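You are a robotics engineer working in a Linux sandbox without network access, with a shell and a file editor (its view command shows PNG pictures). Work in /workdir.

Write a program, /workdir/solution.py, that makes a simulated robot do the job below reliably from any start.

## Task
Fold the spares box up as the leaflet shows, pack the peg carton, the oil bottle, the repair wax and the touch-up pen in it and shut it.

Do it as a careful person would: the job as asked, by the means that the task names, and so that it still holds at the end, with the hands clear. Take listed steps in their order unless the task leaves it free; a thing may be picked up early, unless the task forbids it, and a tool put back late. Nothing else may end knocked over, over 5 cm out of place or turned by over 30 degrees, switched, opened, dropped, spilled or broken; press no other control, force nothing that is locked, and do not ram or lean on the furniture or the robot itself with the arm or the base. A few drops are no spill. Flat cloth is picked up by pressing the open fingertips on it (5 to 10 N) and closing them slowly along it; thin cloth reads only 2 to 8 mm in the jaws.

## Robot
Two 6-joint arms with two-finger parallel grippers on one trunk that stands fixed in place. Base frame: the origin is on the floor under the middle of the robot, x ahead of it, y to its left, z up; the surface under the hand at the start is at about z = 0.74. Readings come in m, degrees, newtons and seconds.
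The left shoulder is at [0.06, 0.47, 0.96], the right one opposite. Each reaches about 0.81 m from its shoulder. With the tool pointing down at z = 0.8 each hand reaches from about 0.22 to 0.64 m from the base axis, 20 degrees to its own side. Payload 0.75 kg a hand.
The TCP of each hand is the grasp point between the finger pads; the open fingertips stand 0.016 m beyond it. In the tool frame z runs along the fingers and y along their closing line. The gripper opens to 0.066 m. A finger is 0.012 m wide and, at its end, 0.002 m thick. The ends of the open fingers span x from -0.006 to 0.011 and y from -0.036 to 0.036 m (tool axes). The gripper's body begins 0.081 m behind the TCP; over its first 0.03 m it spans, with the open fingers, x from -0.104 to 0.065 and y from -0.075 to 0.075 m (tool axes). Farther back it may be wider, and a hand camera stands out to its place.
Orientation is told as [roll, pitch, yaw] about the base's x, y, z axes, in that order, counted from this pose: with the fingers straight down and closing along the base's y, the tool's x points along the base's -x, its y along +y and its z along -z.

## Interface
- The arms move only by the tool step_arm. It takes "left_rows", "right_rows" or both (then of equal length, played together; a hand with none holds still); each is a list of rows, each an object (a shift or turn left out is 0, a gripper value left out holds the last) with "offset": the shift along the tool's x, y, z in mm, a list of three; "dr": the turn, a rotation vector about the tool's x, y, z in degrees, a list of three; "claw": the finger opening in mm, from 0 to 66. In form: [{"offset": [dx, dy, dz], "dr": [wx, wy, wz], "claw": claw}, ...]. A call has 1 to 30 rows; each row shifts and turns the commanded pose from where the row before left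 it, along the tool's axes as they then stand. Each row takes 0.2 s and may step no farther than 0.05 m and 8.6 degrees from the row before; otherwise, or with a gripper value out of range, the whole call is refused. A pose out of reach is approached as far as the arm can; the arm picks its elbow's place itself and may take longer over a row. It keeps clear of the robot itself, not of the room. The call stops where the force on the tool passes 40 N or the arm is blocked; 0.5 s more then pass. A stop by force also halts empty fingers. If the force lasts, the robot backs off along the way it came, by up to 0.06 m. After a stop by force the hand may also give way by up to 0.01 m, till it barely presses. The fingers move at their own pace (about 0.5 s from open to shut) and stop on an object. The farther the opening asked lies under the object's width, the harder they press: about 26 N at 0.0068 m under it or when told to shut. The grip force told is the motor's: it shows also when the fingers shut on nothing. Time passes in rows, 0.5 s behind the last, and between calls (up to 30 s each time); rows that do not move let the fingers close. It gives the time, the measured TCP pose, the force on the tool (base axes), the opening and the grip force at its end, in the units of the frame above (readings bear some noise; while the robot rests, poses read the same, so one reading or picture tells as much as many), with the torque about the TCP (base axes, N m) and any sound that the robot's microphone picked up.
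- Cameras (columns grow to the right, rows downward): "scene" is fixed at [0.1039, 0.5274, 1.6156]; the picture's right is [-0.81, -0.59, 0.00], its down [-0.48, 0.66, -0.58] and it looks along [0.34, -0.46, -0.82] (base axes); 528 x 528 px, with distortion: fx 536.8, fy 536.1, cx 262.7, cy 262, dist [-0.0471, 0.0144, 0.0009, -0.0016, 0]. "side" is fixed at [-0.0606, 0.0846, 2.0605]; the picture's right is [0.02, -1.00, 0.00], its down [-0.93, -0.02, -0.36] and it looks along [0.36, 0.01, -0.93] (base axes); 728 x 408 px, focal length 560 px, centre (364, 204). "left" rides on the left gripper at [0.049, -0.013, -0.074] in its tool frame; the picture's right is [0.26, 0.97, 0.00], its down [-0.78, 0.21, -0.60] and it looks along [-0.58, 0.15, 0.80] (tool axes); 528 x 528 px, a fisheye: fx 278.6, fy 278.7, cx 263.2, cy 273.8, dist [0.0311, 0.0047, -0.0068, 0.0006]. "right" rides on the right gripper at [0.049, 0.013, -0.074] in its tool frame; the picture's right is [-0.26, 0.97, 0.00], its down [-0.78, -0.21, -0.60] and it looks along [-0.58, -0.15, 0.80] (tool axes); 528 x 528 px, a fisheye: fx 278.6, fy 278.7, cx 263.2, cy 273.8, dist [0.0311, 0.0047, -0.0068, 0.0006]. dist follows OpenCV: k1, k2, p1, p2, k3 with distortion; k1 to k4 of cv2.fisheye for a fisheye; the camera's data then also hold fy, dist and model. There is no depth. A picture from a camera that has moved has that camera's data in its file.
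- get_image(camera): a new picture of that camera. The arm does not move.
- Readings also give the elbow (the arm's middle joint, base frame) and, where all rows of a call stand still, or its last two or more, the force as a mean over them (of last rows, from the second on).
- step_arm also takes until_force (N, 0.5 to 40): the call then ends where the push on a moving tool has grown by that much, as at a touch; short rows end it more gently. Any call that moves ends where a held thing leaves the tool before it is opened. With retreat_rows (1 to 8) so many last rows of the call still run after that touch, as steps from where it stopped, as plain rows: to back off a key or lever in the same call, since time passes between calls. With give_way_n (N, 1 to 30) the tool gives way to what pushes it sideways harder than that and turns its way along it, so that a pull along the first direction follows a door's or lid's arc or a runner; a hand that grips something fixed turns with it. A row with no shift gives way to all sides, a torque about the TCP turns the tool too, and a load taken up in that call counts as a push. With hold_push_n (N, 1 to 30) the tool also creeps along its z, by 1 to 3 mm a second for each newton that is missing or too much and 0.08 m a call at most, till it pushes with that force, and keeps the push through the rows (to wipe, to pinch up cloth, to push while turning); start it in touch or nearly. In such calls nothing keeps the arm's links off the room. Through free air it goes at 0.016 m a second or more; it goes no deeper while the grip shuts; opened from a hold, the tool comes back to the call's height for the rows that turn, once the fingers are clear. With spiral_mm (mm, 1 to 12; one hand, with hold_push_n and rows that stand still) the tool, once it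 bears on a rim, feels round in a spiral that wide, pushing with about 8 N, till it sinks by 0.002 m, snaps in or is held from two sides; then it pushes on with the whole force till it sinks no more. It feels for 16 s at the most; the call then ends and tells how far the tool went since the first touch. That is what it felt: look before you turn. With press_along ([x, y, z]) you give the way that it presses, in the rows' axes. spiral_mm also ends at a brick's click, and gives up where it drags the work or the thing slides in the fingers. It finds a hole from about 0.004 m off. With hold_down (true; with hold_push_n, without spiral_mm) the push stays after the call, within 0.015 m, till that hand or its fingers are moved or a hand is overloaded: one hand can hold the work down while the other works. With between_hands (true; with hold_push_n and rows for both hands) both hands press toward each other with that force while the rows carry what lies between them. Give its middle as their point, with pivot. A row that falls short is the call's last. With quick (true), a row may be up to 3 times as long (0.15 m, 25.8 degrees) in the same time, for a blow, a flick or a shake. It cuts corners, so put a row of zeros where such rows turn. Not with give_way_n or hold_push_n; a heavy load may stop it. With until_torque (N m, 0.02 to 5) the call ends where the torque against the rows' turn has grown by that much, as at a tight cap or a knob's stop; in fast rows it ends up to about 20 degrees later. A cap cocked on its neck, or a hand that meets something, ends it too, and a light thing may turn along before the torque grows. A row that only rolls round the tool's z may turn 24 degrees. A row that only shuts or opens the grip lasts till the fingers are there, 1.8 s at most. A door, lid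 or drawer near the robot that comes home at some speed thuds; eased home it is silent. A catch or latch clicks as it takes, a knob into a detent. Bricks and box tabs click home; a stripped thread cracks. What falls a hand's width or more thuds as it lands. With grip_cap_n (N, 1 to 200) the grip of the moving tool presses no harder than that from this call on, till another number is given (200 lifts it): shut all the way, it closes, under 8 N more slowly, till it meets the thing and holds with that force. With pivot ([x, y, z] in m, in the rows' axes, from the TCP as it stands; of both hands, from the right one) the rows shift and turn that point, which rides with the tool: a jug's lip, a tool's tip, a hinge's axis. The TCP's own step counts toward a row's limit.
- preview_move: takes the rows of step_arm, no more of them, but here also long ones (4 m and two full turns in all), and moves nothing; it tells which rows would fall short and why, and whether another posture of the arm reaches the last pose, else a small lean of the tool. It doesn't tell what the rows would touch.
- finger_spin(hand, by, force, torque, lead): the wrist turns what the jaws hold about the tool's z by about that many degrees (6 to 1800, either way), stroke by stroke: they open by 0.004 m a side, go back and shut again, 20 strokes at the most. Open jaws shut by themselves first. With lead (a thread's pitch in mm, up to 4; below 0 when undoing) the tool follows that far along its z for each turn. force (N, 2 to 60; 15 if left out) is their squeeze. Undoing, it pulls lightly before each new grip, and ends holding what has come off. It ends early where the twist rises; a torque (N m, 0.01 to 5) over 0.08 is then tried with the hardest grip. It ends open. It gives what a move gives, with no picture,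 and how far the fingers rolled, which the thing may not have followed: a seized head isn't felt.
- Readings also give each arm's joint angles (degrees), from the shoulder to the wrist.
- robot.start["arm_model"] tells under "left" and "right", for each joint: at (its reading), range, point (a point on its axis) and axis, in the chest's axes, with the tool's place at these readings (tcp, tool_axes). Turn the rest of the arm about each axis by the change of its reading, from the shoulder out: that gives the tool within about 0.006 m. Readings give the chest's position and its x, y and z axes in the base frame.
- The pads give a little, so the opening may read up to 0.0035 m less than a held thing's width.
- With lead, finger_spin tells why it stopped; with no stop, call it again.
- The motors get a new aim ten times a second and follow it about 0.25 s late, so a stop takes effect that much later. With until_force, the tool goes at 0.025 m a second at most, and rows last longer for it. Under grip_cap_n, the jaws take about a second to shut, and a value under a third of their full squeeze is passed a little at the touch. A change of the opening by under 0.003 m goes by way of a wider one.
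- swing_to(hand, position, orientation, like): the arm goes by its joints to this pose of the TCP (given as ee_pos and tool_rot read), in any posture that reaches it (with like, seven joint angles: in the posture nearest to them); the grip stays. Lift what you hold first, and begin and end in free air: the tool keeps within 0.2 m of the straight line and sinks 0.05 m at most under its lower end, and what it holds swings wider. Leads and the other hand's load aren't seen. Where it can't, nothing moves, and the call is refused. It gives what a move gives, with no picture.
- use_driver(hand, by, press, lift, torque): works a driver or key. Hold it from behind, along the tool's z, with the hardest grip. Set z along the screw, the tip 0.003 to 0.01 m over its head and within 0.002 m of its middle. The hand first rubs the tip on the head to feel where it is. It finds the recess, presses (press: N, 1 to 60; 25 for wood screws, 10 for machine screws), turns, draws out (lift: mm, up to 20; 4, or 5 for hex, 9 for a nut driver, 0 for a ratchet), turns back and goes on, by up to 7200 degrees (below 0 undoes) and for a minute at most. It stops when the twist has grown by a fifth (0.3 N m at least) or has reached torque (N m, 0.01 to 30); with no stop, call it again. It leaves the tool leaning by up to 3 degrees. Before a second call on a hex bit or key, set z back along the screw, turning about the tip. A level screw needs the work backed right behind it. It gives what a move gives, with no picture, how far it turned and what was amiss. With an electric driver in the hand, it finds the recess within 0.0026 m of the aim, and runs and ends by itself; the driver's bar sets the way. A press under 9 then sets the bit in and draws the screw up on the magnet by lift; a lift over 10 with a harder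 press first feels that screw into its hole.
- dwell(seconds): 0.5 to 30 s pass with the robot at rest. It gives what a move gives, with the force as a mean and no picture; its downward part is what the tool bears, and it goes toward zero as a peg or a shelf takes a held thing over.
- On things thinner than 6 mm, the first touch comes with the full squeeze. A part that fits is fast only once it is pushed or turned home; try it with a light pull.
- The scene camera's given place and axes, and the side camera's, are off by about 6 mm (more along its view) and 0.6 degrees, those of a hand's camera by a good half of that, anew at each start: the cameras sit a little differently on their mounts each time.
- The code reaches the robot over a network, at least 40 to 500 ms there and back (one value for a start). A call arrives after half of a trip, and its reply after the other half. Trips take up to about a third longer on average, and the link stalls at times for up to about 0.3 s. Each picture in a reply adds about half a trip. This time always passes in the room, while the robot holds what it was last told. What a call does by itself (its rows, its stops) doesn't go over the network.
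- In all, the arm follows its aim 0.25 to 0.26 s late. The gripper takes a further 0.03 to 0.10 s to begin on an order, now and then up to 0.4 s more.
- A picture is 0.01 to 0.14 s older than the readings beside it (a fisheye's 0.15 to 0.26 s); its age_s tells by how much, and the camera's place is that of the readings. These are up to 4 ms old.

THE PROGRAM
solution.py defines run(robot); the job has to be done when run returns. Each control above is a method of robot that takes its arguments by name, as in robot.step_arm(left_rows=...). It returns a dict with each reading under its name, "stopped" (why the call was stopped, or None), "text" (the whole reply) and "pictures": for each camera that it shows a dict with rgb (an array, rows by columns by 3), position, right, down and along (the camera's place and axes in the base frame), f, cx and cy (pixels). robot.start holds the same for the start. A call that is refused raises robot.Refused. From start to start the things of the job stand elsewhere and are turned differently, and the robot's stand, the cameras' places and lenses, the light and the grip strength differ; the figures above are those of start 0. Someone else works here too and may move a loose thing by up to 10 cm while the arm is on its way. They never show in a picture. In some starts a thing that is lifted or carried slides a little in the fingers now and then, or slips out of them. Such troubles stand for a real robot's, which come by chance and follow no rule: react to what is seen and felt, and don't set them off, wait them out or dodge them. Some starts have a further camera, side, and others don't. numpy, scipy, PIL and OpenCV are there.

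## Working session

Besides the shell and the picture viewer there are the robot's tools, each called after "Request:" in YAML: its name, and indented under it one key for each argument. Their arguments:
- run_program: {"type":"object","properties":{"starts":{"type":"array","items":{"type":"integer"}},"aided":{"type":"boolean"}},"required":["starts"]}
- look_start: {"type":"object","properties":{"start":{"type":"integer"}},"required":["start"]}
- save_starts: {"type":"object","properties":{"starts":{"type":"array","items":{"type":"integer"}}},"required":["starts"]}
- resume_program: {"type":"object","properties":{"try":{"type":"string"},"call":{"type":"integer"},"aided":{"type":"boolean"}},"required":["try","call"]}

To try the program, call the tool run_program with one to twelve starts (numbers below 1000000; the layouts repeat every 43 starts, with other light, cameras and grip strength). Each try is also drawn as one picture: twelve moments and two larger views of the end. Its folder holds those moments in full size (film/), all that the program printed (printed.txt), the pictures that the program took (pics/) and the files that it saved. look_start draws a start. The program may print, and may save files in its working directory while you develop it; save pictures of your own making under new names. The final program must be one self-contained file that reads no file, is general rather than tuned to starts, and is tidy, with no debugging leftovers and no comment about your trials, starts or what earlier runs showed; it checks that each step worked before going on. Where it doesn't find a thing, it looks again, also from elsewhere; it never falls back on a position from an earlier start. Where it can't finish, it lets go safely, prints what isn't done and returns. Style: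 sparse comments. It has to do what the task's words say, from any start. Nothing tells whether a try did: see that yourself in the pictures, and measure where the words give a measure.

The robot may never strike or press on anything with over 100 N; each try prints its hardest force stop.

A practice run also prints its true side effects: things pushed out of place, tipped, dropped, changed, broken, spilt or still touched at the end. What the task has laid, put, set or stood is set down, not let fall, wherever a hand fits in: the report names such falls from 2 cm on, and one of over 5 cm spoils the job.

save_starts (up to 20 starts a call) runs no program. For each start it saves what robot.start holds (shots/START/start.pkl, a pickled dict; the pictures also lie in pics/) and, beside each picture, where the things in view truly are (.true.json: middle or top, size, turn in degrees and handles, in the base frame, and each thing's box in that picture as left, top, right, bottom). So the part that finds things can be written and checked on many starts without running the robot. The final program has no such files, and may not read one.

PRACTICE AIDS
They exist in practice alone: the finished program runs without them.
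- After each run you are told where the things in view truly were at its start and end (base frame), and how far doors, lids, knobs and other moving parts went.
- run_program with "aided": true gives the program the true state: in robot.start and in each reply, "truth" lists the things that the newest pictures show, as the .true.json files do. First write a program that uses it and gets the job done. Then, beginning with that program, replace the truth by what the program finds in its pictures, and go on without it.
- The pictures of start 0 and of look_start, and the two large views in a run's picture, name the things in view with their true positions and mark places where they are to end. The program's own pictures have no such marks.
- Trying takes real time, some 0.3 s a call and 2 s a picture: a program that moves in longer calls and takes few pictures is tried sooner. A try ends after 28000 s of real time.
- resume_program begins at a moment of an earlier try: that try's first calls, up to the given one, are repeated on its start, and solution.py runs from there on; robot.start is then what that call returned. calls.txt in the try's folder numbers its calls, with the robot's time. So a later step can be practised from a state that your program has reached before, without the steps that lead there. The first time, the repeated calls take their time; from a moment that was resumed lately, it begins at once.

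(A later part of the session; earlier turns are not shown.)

```bash
cd /workdir; cat src/a_base.py src/b_box.py src/c_arm.py
```

```text
"""Fold the spares box, pack the four spares in it and shut it."""
import itertools
from dataclasses import dataclass, replace

import cv2
import numpy as np
from scipy import ndimage
from scipy.optimize import least_squares
from scipy.spatial import ConvexHull, cKDTree
from scipy.spatial.transform import Rotation

TABLE = 0.74
MM = 0.001
UP = np.array([0.0, 0.0, 1.0])


class Failed(Exception):
    """A step did not work."""


def turn(vector):
    return cv2.Rodrigues(np.asarray(vector, float))[0]


def turn_between(a, b):
    return Rotation.from_matrix(a.T @ b).as_rotvec()


def rx(degrees):
    return turn(np.radians([degrees, 0, 0]))


def ry(degrees):
    return turn(np.radians([0, degrees, 0]))


def rz(degrees):
    return turn(np.radians([0, 0, degrees]))


def cos(degrees):
    return np.cos(np.radians(degrees))


def sin(degrees):
    return np.sin(np.radians(degrees))


def norm(v):
    return np.linalg.norm(v, axis=-1)


def unit(v):
    v = np.asarray(v, float)
    return v / (norm(v)[..., None] + 1e-12)


def corners(xs, ys, zs):
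    return np.array(list(itertools.product(xs, ys, zs)), float)


# The box's frame, in mm: x to the far side wall, y to the front wall, z up from the table.
CARD = 3.0
HALF_X, HALF_Y, WALL, LID = 91.5, 76.6, 48.2, 142.2


def mirrored(half):
    return half + [(-x, y) for x, y in reversed(half)]


def blank_panels():
    """Each panel's parent, crease (a point, and the way out from it) and flat outline."""
    panels = {
        'base': (None, (0, 0), (1, 0), mirrored([(91.5, -76.6), (91.5, 76.6)])),
        'front': ('base', (0, 76.6), (0, 1), mirrored([(92.5, 76.6), (92.5, 124.8)])),
        'rim': ('front', (0, 124.8), (0, 1), mirrored([(88.8, 124.8), (88.8, 131.4)])),
        'inner': ('rim', (0, 131.4), (0, 1), mirrored([(88.8, 131.4), (85.8, 175.8)])),
        'back': ('base', (0, -76.6), (0, -1), mirrored([(92.5, -124.8), (92.5, -76.6)])),
        'lid': ('back', (0, -124.8), (0, -1), mirrored([(87.7, -267), (87.7, -124.8)])),
        'flap': ('lid', (0, -267), (0, -1), mirrored([(71, -307), (82, -267)])),
    }
    for s, tag in ((1, 'far'), (-1, 'near')):
        for name, parent, point, out, outline in (
            ('side', 'base', (91.5, 0), (1, 0), [(91.5, -73.3), (139.8, -73.3), (139.8, 73.3), (91.5, 73.3)]),
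            ('front ear', f'{tag} side', (116, 73.3), (0, 1),
             [(94.5, 73.3), (137.6, 73.3), (137.6, 112.5), (127.5, 131.7), (94.5, 131.7)]),
            ('back ear', f'{tag} side', (116, -73.3), (0, -1),
             [(94.5, -127.2), (128, -127.2), (137.6, -109), (137.6, -73.3), (94.5, -73.3)]),
            ('wing', 'lid', (87.7, -195), (1, 0),
             [(87.7, -259.5), (127.2, -245), (127.2, -172), (116, -151), (104, -138), (96, -132), (87.7, -130)]),
            ('tab', 'inner', (50, 175.8), (0, 1), [(31, 175.8), (69, 175.8), (65, 178.6), (35, 178.6)]),
        ):
            panels[f'{tag} {name}'] = (parent, (s * point[0], point[1]), (s * out[0], out[1]),
                                       [(s * x, y) for x, y in outline[::s]])
    return panels


def inside(outline, points, margin=0.0):
    sides = ConvexHull(outline).equations
    return np.all(points[:, :2] @ sides[:, :2].T + sides[:, 2] <= margin, axis=1)


def grid(outline):
    ticks = [np.linspace(a, b, int((b - a) / 4) + 2) for a, b in zip(np.min(outline, 0), np.max(outline, 0))]
    points = corners(*ticks, [0])
    return points[inside(outline, points, 1)] * MM


PANELS = blank_panels()
GRIDS = {name: grid(panel[3]) for name, panel in PANELS.items()}
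SIDE = {1: 'far', -1: 'near'}


@dataclass
class Box:
    x: float
    y: float
    yaw: float
    folds: dict

    @property
    def axes(self):
        return rz(self.yaw)

    def at(self, x, y, z):
        return np.array([self.x, self.y, TABLE]) + self.axes @ [x, y, z] * MM

    def local(self, point):
        return (point - [self.x, self.y, TABLE]) @ self.axes / MM

    def folded(self, folds):
        return replace(self, folds={**self.folds, **folds})

    def frames(self):
        """For each panel, the motion from the flat blank's middle plane (m) to the base frame."""
        frames = {None: (self.axes, self.at(0, 0, CARD / 2))}
        for name, (parent, point, out, _) in PANELS.items():
            rot, shift = frames[parent]
            fold = turn(np.radians(self.folds.get(name, 0.0)) * np.array([out[1], -out[0], 0.0]))
            pivot = np.array([*point, 0.0]) * MM
            frames[name] = (rot @ fold, shift + rot @ (pivot - fold @ pivot))
        return frames

    def on(self, panel, x, y, z=0.0):
        rot, shift = self.frames()[panel]
        return rot @ [x, y, z] * MM + shift

    def raised(self, *but):
        """What a hand has to keep clear of: the raised card, but for the named panels."""
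        if self.folds.get('inner', 0) > 70:
            but += ('near front ear', 'far front ear')
        points = np.vstack([GRIDS[name] @ rot.T + shift for name, (rot, shift) in self.frames().items()
                            if name and name not in but])
        return cKDTree(points[points[:, 2] > TABLE + 0.012]), 0.009


TIP = np.array([0.0025, 0.0, 0.016])
UPPER_ARM = np.array([0.0595, 0.0, 0.3])
FOREARM, HAND, REACH = 0.3, 0.1998, 0.601
LOW = np.radians([-170, -100, 12, -168, -100, -168])
HIGH = np.radians([170, 67.5, 172, 168, 121, 168])
STIFFNESS = np.array([55, 265, 240, 40, 125, 10.0])
FRICTION = np.radians([0.2, 0.92, 0.45, 0.25, 0.3, 0.3])
SAG = np.radians([0, 0.3, 0, 0, 0.15, 0])
DOWN = np.diag([-1.0, 1.0, -1.0])
OPEN = 66.0


def hand_parts(side, claw):
    """Convex parts of a hand, from the middle between its fingertips."""
    finger = np.vstack([corners((-3, 8), (0, 2.2), [16]), corners((-20, 16), (3, 18), [-20]),
                        corners((-31, 25), (6, 27), [-50]), corners((-22, 17), (7, 27), [-78])]) + [0, claw / 2, 0]
    parts = [
        finger, finger * [1, -1, 1],
        corners((-20, 15), (-75, 75), (-103, -79)),
        corners((-35, 20), (-25, 25), (-135, -100)),
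        corners((-70, -30), (-12, 12), (-130, -110)),
        np.array([[x, y, z] for x, z in ((-117, -118), (-100, -91), (-62, -110), (-78, -138)) for y in (-22, 22)]),
        corners((40, 65), (-13 * side - 11, -13 * side + 11), (-97, -74)),
        np.array([[34 * cos(a), 34 * sin(a), z] for a in range(0, 360, 45) for z in (-135, -222)]),
    ]
    return [part * MM - TIP for part in parts]


@dataclass
class Way:
    """A waypoint of the fingertips; what is left out stays as it was."""
    at: np.ndarray = None
    axes: np.ndarray = None
    claw: float = None
    push: tuple = (0, 0, 0)
    rows: int = 1
    pace: float = 30
    by_joints: np.ndarray = None


class Arm:
    def __init__(self, name, reading):
        self.name = name
        self.side = 1 if name == 'left' else -1
        self.shoulder = np.array([0.06, 0.47 * self.side, 0.96])
        self.error = np.zeros(6)
        self.claw = OPEN
        self.read(reading)
        self.take_over()

    def read(self, reading):
        s, name = self.side, self.name
        self.tcp = np.array(reading[f'{name}_ee_pos'])
        self.tool = Rotation.from_euler('xyz', reading[f'{name}_tool_rot'], degrees=True).as_matrix() @ DOWN
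        self.angles = np.radians(np.delete(reading[f'{name}_joint angles'], 2)) * [-s, 1, 1, -s, 1, -s]
        self.width = reading[f'{name}_grip_width'] / MM
        self.force = np.array(reading[f'{name}_force'])

    def take_over(self):
        """Go on from the measured pose."""
        self.command = (self.tcp, self.tool)
        self.joints = self.angles + self.error
        self.slack = np.zeros(6)
        self.trim = np.zeros(6)
        self.push = np.zeros(3)

    def forward(self, q):
        frames = [rz(np.degrees(q[0]))]
        for axis, angle in zip((ry, ry, rz, ry, rz), np.degrees(q[1:])):
            frames.append(frames[-1] @ axis(angle))
        elbow = self.shoulder + frames[1] @ UPPER_ARM
        wrist = elbow + frames[2][:, 2] * FOREARM
        tip = wrist + frames[5] @ (TIP + HAND * UP)
        axes = np.array([frame[:, k] for frame, k in zip(frames, (2, 1, 1, 2, 1, 2))])
        levers = np.cross(axes, tip - [self.shoulder, self.shoulder, elbow, wrist, wrist, wrist])
        return tip, frames[5], levers

    def inverse(self, tip, axes, like):
        """The joint angles nearest to the given ones, or None."""
        d = tip - axes @ (TIP + HAND * UP) - self.shoulder
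        upper, far = norm(UPPER_ARM), norm(d)
        if far > REACH:
            return None
        slope = np.arctan2(np.hypot(d[0], d[1]), d[2])
        q0 = np.arctan2(d[1], d[0])
        q1 = slope - np.arccos((upper ** 2 + far ** 2 - FOREARM ** 2) / (2 * upper * far))
        q1 -= np.arctan2(UPPER_ARM[0], UPPER_ARM[2])
        q2 = slope + np.arccos((FOREARM ** 2 + far ** 2 - upper ** 2) / (2 * FOREARM * far)) - q1
        w = (rz(np.degrees(q0)) @ ry(np.degrees(q1 + q2))).T @ axes
        options = [np.array([q0, q1, q2, np.arctan2(s * w[1, 2], s * w[0, 2]), s * np.arccos(np.clip(w[2, 2], -1, 1)),
                             np.arctan2(s * w[2, 1], -s * w[2, 0])]) for s in (1, -1)]
        options = [q for q in options if np.all(q > LOW) and np.all(q < HIGH)]
        return min(options, key=lambda q: norm(q - like), default=None)

    def pose(self, error=None):
        """Where the fingertips truly are, and the hand's axes."""
        told, told_axes, _ = self.forward(self.angles)
        tip, axes, _ = self.forward(self.angles + (self.error if error is None else error))
        return tip + self.tcp + self.tool @ TIP - told, axes @ told_axes.T @ self.tool

    def aim(self):
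        return self.forward(self.joints)[:2]

    def path(self, ways, q=None, claw=None):
        """Joint angles, opening and push for each row, or None where the arm can't follow."""
        q, claw, push = self.joints if q is None else q, self.claw if claw is None else claw, self.push
        steps = []
        for way in ways:
            q0, (tip, axes, _) = q, self.forward(q)
            claw = claw if way.claw is None else way.claw
            if way.by_joints is not None:
                poses = [self.forward(q0 + (way.by_joints - q0) * t) for t in np.linspace(0, 1, 7)]
                shift = 6 * max(norm(a[0] - b[0]) for a, b in zip(poses, poses[1:]))
                spin = 6 * max(norm(turn_between(a[1], b[1])) for a, b in zip(poses, poses[1:]))
                spin = max(spin, np.abs(way.by_joints - q0).max() / 2)
            else:
                line = np.zeros(3) if way.at is None else way.at - tip
                twist = np.zeros(3) if way.axes is None else turn_between(axes, way.axes)
                shift, spin = norm(line), norm(twist)
            count = int(np.ceil(max(way.rows, shift / MM / way.pace, np.degrees(spin) / 6.5)))
            for t in np.arange(1, count + 1) / count:
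                if way.by_joints is not None:
                    q = q0 + (way.by_joints - q0) * t
                else:
                    before, q = q, self.inverse(tip + line * t, axes @ turn(twist * t), q)
                    if q is None or np.abs(q - before).max() > 0.6:
                        return None
                steps.append((q, claw, push + (way.push - push) * t))
            push = np.array(way.push, float)
        return steps

    def rows(self, steps):
        """Rows that make up for the joints' friction, their softness and their reading errors."""
        rows = []
        for i, (q, claw, push) in enumerate(steps):
            self.slack = np.clip(self.slack + (q - self.joints) / np.radians(0.25), -1, 1) * (i < len(steps) - 1)
            self.joints, self.claw, self.push = q, claw, push
            load = self.forward(q)[2] @ push / STIFFNESS
            tip, axes, _ = self.forward(q - self.error - SAG + FRICTION * self.slack + load + self.trim)
            tcp, (last, last_axes) = tip - axes @ TIP, self.command
            shift = last_axes.T @ (tcp - last)
            twist = turn_between(last_axes, axes)
            share = 1 / max(1, norm(shift) / 0.049, np.degrees(norm(twist)) / 8.5)
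            rows.append({'offset': (shift * share / MM).tolist(), 'dr': np.degrees(twist * share).tolist(),
                         'claw': float(claw)})
            self.command = (last + last_axes @ shift * share, last_axes @ turn(twist * share))
        return rows
```

```bash
cd /workdir; cat src/d_rig.py
```

```text
PLATFORM_X, PLATFORM_Z = 0.18, 0.84
CRUISE = 0.88


def surface_points(vertices, spacing):
    points = []
    for triangle in vertices[ConvexHull(vertices).simplices]:
        n = int(norm(triangle - np.roll(triangle, 1, 0)).max() / spacing) + 1
        points.append(np.array([(i, j, n - i - j) for i in range(n + 1) for j in range(n + 1 - i)]) @ triangle / n)
    points = np.vstack(points)
    return np.vstack([points[np.unique(np.round(points / spacing), axis=0, return_index=True)[1]], vertices])


FINGERS = np.vstack([surface_points(part, 0.003) for part in hand_parts(1, 0)[:2]])


class Rig:
    """Plans and plays the moves of both arms."""

    def __init__(self, robot):
        self.robot = robot
        self.left, self.right = Arm('left', robot.start), Arm('right', robot.start)
        self.arms = (self.left, self.right)
        self.skins = {(arm, claw): np.vstack([surface_points(part, 0.012) for part in hand_parts(arm.side, claw)])
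                      for arm in self.arms for claw in (0, 33, 66)}
        self.obstacles = None
        self.heard = ''

    def other(self, arm):
        return self.right if arm is self.left else self.left

    def skin(self, arm, q, claw):
        tip, axes, _ = arm.forward(q)
        return self.skins[arm, 33 * round(claw / 33)] @ axes.T + tip

    def clearance(self, arm, steps, *others):
        """The least room that the hand has on its way, less what it should keep free."""
        room = 0.02
        for q, claw, push in steps[::-2]:
            points = self.skin(arm, q, claw)
            told = self.skin(arm, q - arm.error + arm.forward(q)[2] @ push / STIFFNESS, claw)
            body = points[self.skins[arm, 33 * round(claw / 33)][:, 2] < -0.06]
            room = min(room, np.maximum(told[:, 0] - PLATFORM_X, told[:, 2] - PLATFORM_Z).min() - 0.006,
                       body[:, 2].min() - TABLE - 0.006,
                       *[tree.query(points, distance_upper_bound=0.04)[0].min() - margin
                         for tree, margin in ((self.obstacles, 0.012), *others)])
        return room

    def swept(self, arm, steps=None):
        """What the other hand has to keep clear of."""
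        steps = steps or [(arm.joints, arm.claw, arm.push)]
        return cKDTree(np.vstack([self.skin(arm, q, claw) for q, claw, _ in steps[::-2]])), 0.014

    def options(self, arm, plans, *others):
        """For each plan and wrist posture that the arm can follow: its room, its index and its steps."""
        for index, ways in enumerate(plans):
            starts = [arm.inverse(ways[0].at, ways[0].axes, arm.joints * [1, 1, 1, 0, 0, 1] + [0, 0, 0, 0, pitch, 0])
                      for pitch in (9, -9)]
            for q in {q[4]: q for q in starts if q is not None}.values():
                steps = arm.path(ways, q)
                if steps is not None:
                    bend = min(abs(np.degrees(step[0][4])) for step in steps)
                    room = min(self.clearance(arm, steps, *others), (bend - 12) * MM)
                    if room > -0.006:
                        yield room, index, steps

    def choose(self, arm, plans, *others):
        """The first plan with good room, else the roomiest."""
        seen = []
        for option in self.options(arm, plans, *others):
            if option[0] > 0.005:
                return option
            seen.append(option)
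        if not seen:
            raise Failed(f'the {arm.name} hand has no free way')
        return max(seen, key=lambda option: option[0])

    def route(self, arm, goal, claw):
        """Waypoints to the given joint angles, over the work and past the other hand."""
        tip, axes = arm.aim()
        end, end_axes, _ = arm.forward(goal)
        best, others = (-0.006, None), (self.swept(self.other(arm)), (self.box.raised()[0], 0.012))
        for height, back in itertools.product(CRUISE + np.array([-0.04, 0, 0.05, 0.1, 0.14]), (0, 0.04, 0.09)):
            over = [np.array([p[0], p[1] + back * arm.side, max(p[2], height)]) for p in (tip, end)]
            down = arm.path([Way(over[1])], goal)
            if down is None:
                continue
            ways = [Way(over[0]), Way(by_joints=down[-1][0], claw=claw, pace=40), Way(end, end_axes)]
            up, steps = arm.path(ways[:1]), arm.path(ways)
            if steps is None:
                continue
            low = min(self.skin(arm, q, opening)[:, 2].min() for q, opening, _ in arm.path(ways[1:2], up[-1][0]))
            room = min(self.clearance(arm, steps[1:-1], *others), low - CRUISE + 0.055)
            if room > 0:
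                return ways
            best = max(best, (room, ways), key=lambda option: option[0])
        if best[1] is None:
            raise Failed(f'the {arm.name} hand has no route')
        return best[1]

    def begin(self, arm, plans, *others):
        """Bring the hand to the start of the best plan, and return the rest of that plan."""
        _, index, steps = self.choose(arm, plans, self.swept(self.other(arm)), *others)
        self.move({arm: self.route(arm, *steps[0][:2])})
        return plans[index][1:]

    def move(self, plan, **options):
        paths = {arm: arm.path(ways) for arm, ways in plan.items()}
        if any(steps is None for steps in paths.values()):
            raise Failed('a pose is out of reach')
        count = max(map(len, paths.values())) + 2
        for first in range(0, count, 30):
            rows = {f'{arm.name}_rows': arm.rows((steps + steps[-1:] * count)[first:min(first + 30, count)])
                    for arm, steps in paths.items()}
            self.take(self.robot.step_arm(**rows, **options))

    def dwell(self, seconds):
        self.take(self.robot.dwell(seconds=seconds))

    def take(self, reading):
        self.last = reading
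        for arm in self.arms:
            arm.read(reading)
        self.heard += ' '.join(str(value) for key, value in reading.items() if 'sound' in key or 'heard' in key)
        short = [f'{key}: {value}' for key, value in reading.items() if 'out of reach' in key]
        if reading['stopped'] or short:
            for arm in self.arms:
                arm.take_over()
            raise Failed(reading['stopped'] or short[0])

    def correct(self, arm, along=np.eye(3), most=6.0):
        """Take up what the fingertips lag behind their aim, as far as so many newtons explain."""
        levers = arm.forward(arm.joints)[2]
        lag = along.T @ along @ (arm.aim()[0] - arm.pose()[0])
        force = along.T @ along @ np.linalg.solve(levers.T / STIFFNESS @ levers + 1e-4 * np.eye(3), lag)
        arm.trim = arm.trim + levers @ force / max(1, norm(force) / most) / STIFFNESS
```

```bash
cd /workdir; cat src/f_steps.py
```

```text
FRONT = ('front', 'rim', 'inner', 'near tab', 'far tab')


class Job:
    def __init__(self, robot):
        self.rig = Rig(robot)
        self.left, self.right = self.rig.arms
        self.eyes = Eyes(self.rig)
        self.move = self.rig.move

    @property
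    def box(self):
        return self.eyes.box

    def hand(self, arm, lean, tilt=0, spin=0):
        """Axes of a hand that leans to its own side, tilts to the far side and closes along the box's x."""
        return self.box.axes @ ry(tilt) @ rx(-arm.side * lean) @ rz(spin - arm.side * 90) @ DOWN

    def corner(self, axes, claw=0, toward=(0, 0, 0)):
        """From the lowest corner of the fingertip that lies that way to the middle between the tips."""
        return (axes[:, 0] * np.clip(axes[2, 0] * 20, -1, 1) * 5.5
                - axes[:, 1] * np.sign(axes[:, 1] @ self.box.axes @ toward) * claw / 2) * MM

    def touch(self, axes, box, panel, x, y, force=0.0, claw=0, finger=0):
        """A finger (or both, shut) at the outside of a panel, its tip over the given point of it."""
        rot = box.frames()[panel][0]
        points = FINGERS[FINGERS[:, 1] * finger >= 0] @ axes.T @ rot / MM + [x, y, 0]
        tip = box.on(panel, x, y, -CARD / 2 - points[inside(PANELS[panel][3], points, 1), 2].max())
        return Way(tip - axes[:, 1] * finger * claw / 2 * MM, axes, claw, rot[:, 2] * force)

    def holds(self, arm, spots, force=15, leans=(36, 43, 28, 50), spins=(0,)):
        plans = []
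        for (x, y), spin, lean, tilt in itertools.product(spots, spins, leans, (0, -10, -20, 10, -30)):
            axes = self.hand(arm, lean, tilt, spin)
            spot = self.box.at(x, y, CARD) + self.corner(axes)
            plans.append([Way(spot + 0.03 * UP, axes, 0), Way(spot, pace=8), Way(push=-force * UP, rows=2)])
        return plans

    def clear_of(self, holds):
        return self.box.raised(*FRONT)

    def press(self, arm, plans, *others):
        self.move({arm: self.rig.begin(arm, plans, self.clear_of(plans), *others)})
        self.eyes.look()

    def work(self, arm, plans, holds):
        """Hold the card down with the other hand, where it leaves room, and bring this one to its work."""
        rig, holder = self.rig, self.rig.other(arm)
        if not holder.push.any() or all(room < 0 for room, _, _ in rig.options(arm, plans(), rig.swept(holder))):
            best = (-1, None)
            for own, _, steps in itertools.islice(rig.options(arm, plans()), 6):
                swept = rig.swept(arm, steps)
                for room, _, _ in rig.options(holder, holds, swept, self.clear_of(holds)):
                    best = max(best, (min(own, room), swept), key=lambda option: option[0])
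                    if room > min(own, 0.005):
                        break
                if best[0] > 0.005:
                    break
            if best[1] is None:
                raise Failed('the hands have no room side by side')
            self.leave(*rig.arms)
            self.press(holder, holds, best[1])
        return rig.begin(arm, list(plans()))

    def leave(self, *arms):
        """Ease off, then draw the hands up and to their own sides."""
        plan = {}
        for arm in arms:
            tip = arm.pose()[0]
            arm.trim = np.zeros(6)
            above = np.array([tip[0], tip[1], max(tip[2] + 0.02, TABLE + 0.075)])
            aside = arm.side * max(arm.side * (tip[1] - self.box.y), 0.11) + self.box.y
            let_go = [Way(claw=min(arm.width + 20, OPEN), rows=3)] if arm.width > arm.claw + 1.2 else []
            plan[arm] = [Way(tip, rows=2), *let_go, Way(tip + 0.02 * UP, pace=10), Way(above),
                         Way(np.array([np.clip(tip[0], 0.28, 0.44), aside, max(above[2], CRUISE - 0.03)]))]
        self.move(plan)

    def swing(self, axes, claw, pivot, out, radius, angle, inward=0.0, onward=0.0):
        """A fingertip at a panel that stands at that angle about a crease, pushing toward and round it."""
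        radial, tangent = np.array(out) * cos(angle) + UP * sin(angle), UP * cos(angle) - np.array(out) * sin(angle)
        return Way(self.box.at(*(pivot + radial * radius)) + self.corner(axes, claw, out), axes, claw,
                   self.box.axes @ (onward * tangent - inward * radial), pace=10)

    def fold_side(self, s):
        R, L = self.right, self.left

        def plans():
            rest = self.box.folds[f'{SIDE[s]} side']
            first = max(rest - 18, 0)
            for scoop, lean in itertools.product((14, 8, 4, 0, -5) if rest > 18 else (14, 8, 4), (28, 20, 36, 12, 44)):
                at = lambda *a: self.swing(self.hand(R, lean, s * scoop), OPEN, np.array([s * HALF_X, -8, 0]), (s, 0, 0), *a)
                outside = at(WALL * cos(rest) + 9, first)
                yield [replace(outside, at=outside.at + 0.035 * UP), replace(outside, pace=6),
                       replace(at(44, first, 3), rows=3),
                       *[at(np.interp(angle, (0, 45), (43, 35)), angle, np.interp(angle, (20, 60), (3, 0)),
                            np.interp(angle, (0, 30, 120, 140), (2, 5, 7, 9)))
                         for angle in np.linspace(first + 7, 141, 19)],
                       replace(at(38, 100), rows=3), at(40, 70), at(45, 50), Way(at(45, 50).at + 0.05 * UP)]
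        ways = self.work(R, plans, self.holds(L, [(0, 30), (-20, 45)]))
        self.move({R: ways[:-4]})
        self.rig.dwell(15)
        self.eyes.say('over')
        self.move({R: ways[-4:]})
        self.eyes.look()
        self.eyes.say('side')

    def fold_ear(self, s, end):
        """Start low and far out on the ear, so that it gives way before its side wall does."""
        arm = self.left if end > 0 else self.right
        side, name = f'{SIDE[s]} side', f"{SIDE[s]} {'front' if end > 0 else 'back'} ear"

        def plans():
            first = self.box.folds.get(name, 0) - 16
            for (scoop, late), lean in itertools.product(((8, 8), (3, 3), (2, -8)), (25, 18, 32, 10, 40, 47)):
                def at(angle, force=0.0):
                    box = self.box.folded({name: angle, side: np.interp(angle, (0, 30), (self.box.folds[side], 90))})
                    return self.touch(self.hand(arm, lean, s * np.interp(angle, (30, 110), (scoop, late))), box, name,
                                      s * np.interp(angle, (40, 100), (106, 114)),
                                      end * np.interp(angle, (30, 110), (117, 111)), force, 30, s * arm.side)
                outside = at(first)
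                yield [replace(outside, at=outside.at + 0.05 * UP), replace(outside, pace=12),
                       *[at(angle, np.interp(angle, (-20, 10, 130), (0, 2, 4)))
                         for angle in np.linspace(first + 8, 138, 17)],
                       replace(at(100), rows=2), at(75), at(58), Way(at(58).at + 0.06 * UP)]
        spots = [(0, -30 * end), (-20, -45 * end)]
        ways = self.work(arm, plans, self.holds(self.rig.other(arm), spots, 18, spins=(0, 90, -90)))
        self.move({arm: ways[:-4]})
        self.rig.dwell(4)
        self.eyes.say('over')
        self.move({arm: ways[-4:]})
        self.eyes.look()
        self.eyes.say('ear')

    def shift(self, s, x, y, yaw):
        """Take the tray by a side wall, which also sets that wall upright, and slide it to the given place."""
        R, plans, goal = self.right, [], Box(x, y, yaw, {})
        self.leave(*self.rig.arms)
        spot, end = self.box.on(f'{SIDE[s]} side', s * 116, -10), goal.at(s * HALF_X, -10, 26)
        for lean in (15, 25, 5, 35):
            axes = self.hand(R, lean, -4 * s)
            plans.append([Way(spot + 0.045 * UP, axes, 40), Way(spot, pace=12), Way(claw=0, rows=5),
                          Way(end, rz(yaw - self.box.yaw) @ axes, rows=3, pace=12), Way(rows=2), Way(claw=40, rows=3),
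                          Way(end + 0.06 * UP)])
        self.move({R: self.rig.begin(R, plans)})
        self.eyes.look()
        self.eyes.say('shift')

    def ease_front(self):
        """Hold the front wall flat and tip the tray up by a side wall, so that the front crease takes a set."""
        L, R, pivot = self.left, self.right, np.array([0, HALF_Y, 0])

        def plans():
            grip, loose = np.array([HALF_X + 1, -12, 29]), self.box.on('far side', 119, -12)
            for lean, tilt in itertools.product((38, 30, 22), (-4, -8)):
                def at(angle, force):
                    return Way(self.box.at(*(pivot + rx(-angle) @ (grip - pivot))), self.hand(R, lean - angle, tilt), 0,
                               self.box.axes @ rx(-angle) @ UP * force, pace=10)
                yield [Way(loose + 0.04 * UP, self.hand(R, lean, tilt), 44), Way(loose, pace=12), replace(at(0, 0), rows=5),
                       *[at(angle, min(angle / 4, 3.5)) for angle in range(3, 40, 6)], replace(at(42, 3.5), rows=10),
                       *[at(angle, 0) for angle in (30, 20, 10, 2)], Way(loose, claw=44, rows=3)]
        self.move({R: self.work(R, plans, self.holds(L, [(0, 108)]))})
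        self.leave(L, R)
        self.eyes.look()
        self.eyes.say('eased')

    def roll_front(self):
        """Raise the front wall, roll its top over with one finger and squeeze the tabs home."""
        L, R = self.left, self.right

        def plans():
            edge = self.box.local(self.box.on('inner', 0, 176, -1.5))
            # y and z of the inner fingertip, opening, lean, push along y and z
            stages = [(edge[1] + 14, edge[2] + 25, 0, 30, 0, 0), (edge[1] + 12, max(edge[2] - 16, 4), 0, 30, 0, 0),
                      (edge[1] - 6, max(edge[2] - 12, 7), 0, 30, -2, 0), (158, 32, 0, 30, -2, 1), (135, 60, 0, 28, -3, 1.5),
                      (105, 78, 20, 22, -3, 1), (80, 84, 46, 14, -3.5, 0), (62, 82, 46, 10, -4.5, -2.5),
                      (50, 74, 46, 8, -4, -5), (43, 62, 46, 6, -2, -8), (42, 50, 46, 4, -1, -11), (45, 38, 44, 3, 0, -12),
                      (50, 29, 29, 2, 0, -11), (57, 22, 21, 2, -1, -9), (64, 18, 14, 2, -1, -6), (70, 17, 6, 2, -1, -4)]
            for tilt, spin in itertools.product((-20, -28, -12, -34), (-90, 90)):
                ways = []
                for y, z, claw, lean, *push in stages:
                    axes = self.hand(L, lean, tilt, spin)
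                    ways.append(Way(self.box.at(-8, y, z) + self.corner(axes, claw, (0, -1, 0)), axes, claw,
                                    self.box.axes @ [0, *push], rows=3, pace=10))
                yield ways
        ways = self.work(L, plans, self.holds(R, [(0, -25), (15, -30)], spins=(-90, 90, 0)))
        for a, b in ((0, 6), (6, 8), (8, 10), (10, 11), (11, 12), (12, 13), (13, 14), (14, 15)):
            self.move({L: ways[a:b]})
            self.eyes.say(f'roll {L.width:.1f}')
        self.move({L: [Way(claw=0, rows=3)]})
        self.eyes.say(f'squeeze {L.width:.1f}')
        self.move({L: [Way(claw=30, rows=2)]})
        self.leave(L, R)

    def raise_back(self):
        """Tip the tray up by its front wall while the table keeps the back wall flat."""
        R, plans = self.right, []
        self.leave(*self.rig.arms)
        pivot, grip = np.array([0, -HALF_Y, 2]), np.array([0, HALF_Y - 3.3, 16])
        for tilt, spin in itertools.product((0, -10, -20), (-90, 90)):
            def at(angle, force=0.0):
                return Way(self.box.at(*(pivot + rx(angle) @ (grip - pivot))),
                           self.box.axes @ rx(angle) @ self.box.axes.T @ self.hand(R, 0, tilt, spin), 0, -force * UP, pace=15)
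            down = replace(at(0), claw=40, pace=12)
            above = replace(down, at=down.at + 0.055 * UP)
            plans.append([above, down, replace(at(0), rows=5), *[at(angle, 1 + angle / 25) for angle in range(6, 97, 6)],
                          replace(at(96, 5), rows=40), *[at(angle) for angle in range(90, -1, -6)],
                          replace(down, rows=3), above])
        ways = self.rig.begin(R, plans)
        self.move({R: ways[:19]})
        self.eyes.say('tipped')
        self.move({R: ways[19:]})
        self.eyes.look()
        self.eyes.say('back')

    def front_holds(self):
        L, plans = self.left, []
        for x, tilt, spin in itertools.product((0,), (-20, -28, -10), (90, -90)):
            axes = self.hand(L, 0, tilt, spin)
            spot = self.box.at(x, HALF_Y - 3.3, CARD) + self.corner(axes)
            plans.append([Way(spot + 0.06 * UP, axes, 36), Way(spot + 0.004 * UP, pace=12), Way(claw=16, rows=2),
                          Way(spot, push=-15 * UP, rows=2), Way(claw=0, push=-15 * UP, rows=3)])
        return plans

    def gripping(self, box, panel, x, y, slant, flip, claw=0, back=0.0):
        """Fingertips on both faces of a panel, coming from the lid's free end at a slant toward the far side."""
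        rot = box.frames()[panel][0]
        along = rot @ [-sin(slant), cos(slant), 0]
        across = rot[:, 2] * flip
        return Way(box.on(panel, x, y) - back * along, np.stack([np.cross(across, along), across, along], 1), claw, pace=15)

    def fold_wing(self, s):
        R, name = self.right, f'{SIDE[s]} wing'

        def plans():
            rest = self.box.folds.get(name, 0)
            for slant in (31, 24, 17):
                def at(angle, *more):
                    return self.gripping(self.box.folded({name: angle}), name, s * 110, -235, s * slant, s, *more)
                yield [at(rest, 44, 0.04), at(rest, 44), replace(at(rest), rows=5),
                       *[at(angle) for angle in np.linspace(rest, 150, 20)],
                       at(130), at(110), at(88), replace(at(88, 24), rows=3), at(88, 24, 0.04)]
        ways = self.work(R, plans, self.front_holds())
        self.move({R: ways[:-5]})
        self.rig.dwell(15)
        self.eyes.say(f'over {R.width:.1f}')
        self.move({R: ways[-5:]})
        self.eyes.look()
        self.eyes.say('wing')

    def bend_flap(self):
        R = self.right

        def plans():
            rest, back = self.box.folds.get('flap', 0), self.box.folds['back']
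            for top, slant, flip in itertools.product((105, 95, 85), (0, -15, -30), (1, -1)):
                def at(angle, *more):
                    box = self.box.folded({'flap': angle, 'back': back - np.interp(angle, (55, top), (0, 15))})
                    return self.gripping(box, 'flap', 0, -278, slant, flip, *more)
                yield [at(rest, 44, 0.05), at(rest, 44), replace(at(rest), rows=5),
                       *[at(angle) for angle in np.linspace(rest, top, 14)],
                       at(80), at(55), replace(at(55, 24), rows=3), at(55, 24, 0.045)]
        ways = self.work(R, plans, self.front_holds())
        self.move({R: ways[:-4]})
        self.rig.dwell(5)
        self.eyes.say(f'over {R.width:.1f}')
        self.move({R: ways[-4:]})
        self.eyes.look()
        self.eyes.say('flap')

    def crease_flap(self):
        """Push the flap down with one finger, then pinch it toward the lid against the other."""
        R = self.right

        def plans():
            rot = self.box.frames()['lid'][0]
            # how far the pushing fingertip is beyond the crease and before the lid, opening, push
            stages = [(55, 20, 40, 0), (24, 22, 40, 0), (14, 26, 40, 6), (2, 28, 40, 9), (-10, 28, 40, 10),
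                      (-18, 25, 28, 9), (-24, 19, 22, 6), (-27, 15, 17, 4), (-28, 12, 13, 3), (-28, 12, 13, 3),
                      (-12, 35, 50, 0), (30, 35, 50, 0)]
            for slant, flip in itertools.product((0, -15), (1, -1)):
                axes = self.gripping(self.box, 'lid', 0, 0, slant, flip).axes
                yield [Way(self.box.on('lid', 0, -267 - beyond, before - claw / 2), axes, claw, rot[:, 1] * force, 3, 10)
                       for beyond, before, claw, force in stages]
        ways = self.work(R, plans, self.front_holds())
        for part in (ways[:3], ways[3:5], ways[5:-2]):
            self.move({R: part})
            self.eyes.say(f'pinch {R.width:.1f}')
        self.rig.dwell(10)
        self.move({R: ways[-2:]})
        self.eyes.look()
        self.eyes.say('flap')

    def shut(self):
        L, R = self.left, self.right

        def plans():
            back, lid = self.box.folds['back'], self.box.folds.get('lid', 0)
            for lean, tilt in itertools.product((55, 45), (0, -12)):
                def at(back, lid, force):
                    axes = self.hand(R, np.interp(back + lid, (70, 160), (lean + 10, lean - 20)), tilt)
                    return self.touch(axes, self.box.folded({'back': back, 'lid': lid}), 'lid', 0, -235, force)
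                yield [at(back - 12, lid, 0), at(back, lid, 0.5),
                       *[at(a, b, 2) for a, b in zip(np.linspace(back, 90, 7)[1:], np.linspace(lid, 36, 7)[1:])],
                       *[at(90, angle, 3) for angle in range(42, 91, 6)], replace(at(90, 90, 10), rows=4)]
        holds = []
        for lean, tilt in itertools.product((48, 40), (0, -15)):
            axes = self.hand(L, lean, tilt)
            spot = self.box.at(0, HALF_Y - 7, WALL + 1) + self.corner(axes)
            holds.append([Way(spot + 0.03 * UP, axes, 0), Way(spot, pace=8), Way(push=-10 * UP, rows=2)])
        ways = self.work(R, plans, holds)
        self.move({R: ways[:7]})
        self.eyes.say('up')
        self.move({R: ways[7:10]})
        self.eyes.say('half')
        self.move({L: [Way(L.pose()[0], rows=2), Way(L.pose()[0] + self.box.axes @ [0, 0.01, 0.012], pace=8),
                       Way(L.pose()[0] + self.box.axes @ [0, 0.05, 0.04])]})
        for way in ways[10:]:
            self.move({R: [way]})
            self.eyes.say('down')
        self.rig.dwell(30)
        self.leave(R)
        self.eyes.look()
        self.eyes.say('shut')
```

```bash
cd /workdir; cat dev/truth_eyes.py dev/main.py dev/mk.sh dev/old_first_steps.py
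```

```text
import pickle, os
TN={'front':'front wall','rim':'wall top','inner':'inner wall','back':'back wall','lid':'lid','flap':'lid flap'}
for a_,b_ in(('far','left'),('near','right')):
    TN.update({f'{a_} side':f'{b_} side',f'{a_} front ear':f'{b_} front ear',f'{a_} back ear':f'{b_} back ear',f'{a_} wing':f'{b_} lid wing'})
NT={'spares box '+v:k for k,v in TN.items()}
OFF={(0.347,0.444):dict(right=[0.2,0.2,-0.3,-0.2,0,1.0],left=[-0.9,-0.4,0.3,2.7,-0.2,-1.4]),
 (0.385,0.216):dict(right=[-1.7,-0.5,0.3,4.8,0.5,2.7],left=[-0.5,-0.2,0,2.4,-0.7,2]),
 (0.4022, 0.2062):dict(right=[-0.6,0.2,-0.5,1.2,1.8,-3],left=[-1,-0.1,0.3,3.1,-0.5,-0.4]),
 (0.3743, 0.3402):dict(right=[0,.2,-.4,1,.1,2],left=[-2.3,-.1,-.1,5,1.5,-.3])}
np.set_printoptions(precision=3,suppress=True,linewidth=160)
I_=lambda v:','.join(str(int(round(x))) for x in v)
class Eyes:
    def __init__(s,rig):
        s.rig=rig; s.box=Box(0,0,0,{}); s.things={}; s.take(rig.robot.start); s.shown={}; s.log=[]
        s.local=getattr(type(rig.robot),'local',False); s.edge=rig.robot.edge if s.local else .185
        if s.local:
            for a in rig.arms: a.error=rig.robot.err[a.name]; a.take_over()
        if not s.local:
            k=min(OFF,key=lambda k:norm(rig.left.tcp[:2]-k)) if rig.robot.start['time']<1 else list(OFF)[3]; s.edge=[.185,.285,.235,.185][list(OFF).index(k)]
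            for a in rig.arms: a.error=np.radians(OFF[k][a.name])*[-a.side,1,1,-a.side,1,-a.side]; a.take_over()
        if not s.local and rig.robot.start['time']>1:
            for a in rig.arms:
                if a.tcp[2]<.78 and a.force[2]>6:
                    r=rig.robot.step_arm(**{a.name+'_rows':[{'offset':(a.tool.T@UP*20).tolist()}]*5})
                    rig.take(rig.robot.swing_to(hand=a.name,position=r[a.name+'_ee_pos'],orientation=r[a.name+'_tool_rot'])); a.take_over()
                a.claw=float(np.clip(a.width,0,66))
        rig.obstacles=cKDTree([[s.edge+.38+z*.5,y,.74+z] for y in np.arange(-.55,.1,.008) for z in np.arange(0,.28,.008)])
    def take(s,r):
        for t in r['truth']:
            s.things[t['name']]=t
            if t['name']=='spares box': s.box=Box(*t['centre'][:2],t['yaw']%360-180,dict(s.box.folds)); s.tilt=t['tilt']
            elif t['name'] in NT: s.box.folds[NT[t['name']]]=t['now']
            elif 'now' in t: print('??',t['name'])
    def look(s,cams=('left','right')):
        for c in cams:
            g=s.rig.robot.get_image(camera=c); s.take(g)
        s.rig.box=s.box
        return s.box
    def say(s,tag):
        b0=s.box; s.take(s.rig.last); b=s.box; s.box=b0; R=s.rig
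        ch={k:v for k,v in b.folds.items() if abs(v-s.shown.get(k,0))>1.5}; s.shown.update(ch)
        print(f"{R.last['time']:.0f} {tag}|L{I_(b.local(R.left.pose()[0]))} F{I_(R.left.force)}|R{I_(b.local(R.right.pose()[0]))} F{I_(R.right.force)}|B{I_([b.x*1e3,b.y*1e3,b.yaw,s.tilt])}",' '.join((''.join(w[0] for w in k.split()) if ' ' in k else k)+str(int(round(v))) for k,v in ch.items()),R.heard,R.robot.contacts() if s.local and os.environ.get('C') else '')
        R.heard=''


_choose=Rig.choose
def _why(self,arm,plans,*a,**k):
    try: return _choose(self,arm,plans,*a,**k)
    except Failed:
        o=self.other(arm); T=cKDTree(self.skin(o,o.joints,o.claw))
        for i,ways in enumerate(plans[:6]):
            msg=[]
            for pitch in(9,-9):
                q=arm.inverse(ways[0].at,ways[0].axes,arm.joints*[1,1,1,0,0,1]+[0,0,0,0,pitch,0])
                if q is None: msg.append('unreach0'); continue
                n=next((n for n in range(1,len(ways)+1) if arm.path(ways[:n],q) is None),None)
                if n: msg.append(f'unreach{n-1}'); continue
                st=arm.path(ways,q); P=[self.skin(arm,a_,c) for a_,c,_ in st]; f=lambda v:f'{min(v)*1e3:.0f}@{np.argmin(v)*100//len(v)}%'
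                msg.append(' '.join('oth'+f([min(1,t.query(p)[0].min()) for p in P]) for t,_ in a)+' obs'+f([self.obstacles.query(p)[0].min() for p in P])+' plat'+f([np.maximum(p[:,0]-.18,p[:,2]-.84).min() for p in P])+' tab'+f([p[self.skins[arm,33*round(x[1]/33)][:,2]<-.06,2].min()-TABLE for p,x in zip(P,st)])+' bend'+f([abs(np.degrees(x[0][4]))/1e3 for x in st]))
            print('why',i,ways[0].at,*dict.fromkeys(msg))
        raise
Rig.choose=_why


def run(robot):
    j=Job(robot); j.eyes.look(); L,R=j.left,j.right
    j.shift(-1,.405,-.17,0)
    for s,e in((-1,-1),(1,-1),(1,1),(-1,1)): j.fold_ear(s,e)
    j.ease_front()
    j.shift(-1,.37,-.10,0)
    if j.box.folds['front']<3: return
    j.roll_front(); j.eyes.look(); j.eyes.say('end')
    if j.box.folds['inner']<80: return
    j.raise_back(); j.fold_wing(1); j.fold_wing(-1); j.bend_flap(); j.crease_flap(); j.leave(L,R); j.eyes.look()
cd /workdir; cat src/a_base.py src/b_box.py src/c_arm.py src/d_rig.py dev/truth_eyes.py src/f_*.py dev/main.py > solution.py
    def drag(self, spots, goal):
        """Press on the flat card and slide it to the goal; it takes two hands to turn it."""
        start = self.box
        for arm, y in spots.items():
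            self.hold(arm, 0, y, leans=(30, 40, 20) if arm is self.left else (0, 10, -10, 20), tilts=(0, -15), force=7)
        plan = {}
        for arm in spots:
            tip = start.local(arm.aim()[0])
            line = [Box(*(np.array([start.x, start.y, start.yaw]) * (1 - t) + np.array(goal) * t), {}).at(*tip)
                    for t in np.linspace(0, 1, 13)]
            plan[arm] = [Way(b, push=4 * unit(b - a) - 7 * UP)
                         for a, b in zip(line, line[1:])]
        self.move(plan)
        self.eyes.say('drag')
        for _ in range(3):
            if max(norm((arm.aim()[0] - arm.pose()[0])[:2]) for arm in spots) < 0.006:
                break
            for arm in spots:
                self.rig.correct(arm, np.eye(3)[:2], 2)
            self.move({arm: [Way(push=arm.push)] for arm in spots})
            self.eyes.say('drag')
        self.leave(*spots)
        self.eyes.look()

    def square_up(self, goal):
        for _ in range(6):
            box = self.box
            if abs(box.yaw - goal[2]) > 5 and box.y < goal[1] + 0.02:
                self.drag({self.left: 145, self.right: -215}, (goal[0], box.y, goal[2]))
            elif np.hypot(box.x - goal[0], box.y - goal[1]) > 0.01:
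                self.drag({self.right: -50}, (goal[0], goal[1], box.yaw))
            else:
                return

    def raise_edge(self, arm, hands, pivot, out, reach, tops, force):
        """Push a fingertip against the card's edge and swing it up, each time from deeper under it."""
        holder, plans = self.rig.other(arm), []
        for axes in hands:
            at = lambda *a: self.swing(axes, OPEN, np.array([*pivot, -1]), out, *a)
            outside = at(reach + 7, 0)
            ways = [replace(outside, at=outside.at + 0.03 * UP)]
            for top in tops:
                ways += [replace(outside, pace=6), replace(at(reach, 0, force), rows=5),
                         replace(at(reach, 0, force), rows=2),
                         *[at(reach, angle, force, 280 / reach) for angle in (1, 2, *range(4, top + 1, 4))],
                         *[replace(at(reach, angle, force * 0.6), pace=20) for angle in range(top - 8, 7, -8)],
                         replace(at(reach + 8, 6), rows=3)]
            plans.append(ways)
        ways = plans[self.rig.begin(arm, plans)]
        self.move({arm: ways[1:6+tops[0]//4], holder: [Way(push=holder.push, rows=5),
                                           Way(push=holder.push + self.box.axes @ out * force / 2, rows=5)]})
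        self.eyes.say('up')
        self.move({arm: ways[6+tops[0]//4:]})
        self.leave(arm)

    def tilt_blank(self, arm, s):
        """Hold one side wall flat and raise the opposite edge, so that the crease between takes a set."""
        holder = self.rig.other(arm)
        self.hold(holder, -s * 112, 0, tilts=(-10 * s, -20 * s, 0))
        self.eyes.look()
        hands = [self.hand(arm, lean, s * scoop) for scoop in (8, 5) for lean in (28, 20, 36, 12, 44)]
        flat = self.box.folds.get(f'{SIDE[s]} side', 0) < 5
        self.raise_edge(arm, hands, (-s * HALF_X, 0), (s, 0, 0), 2 * HALF_X + WALL, (24, 40)[not flat:], 7 if flat else 4)
        self.leave(holder)
        self.eyes.look()
        self.eyes.say('tilted')
```

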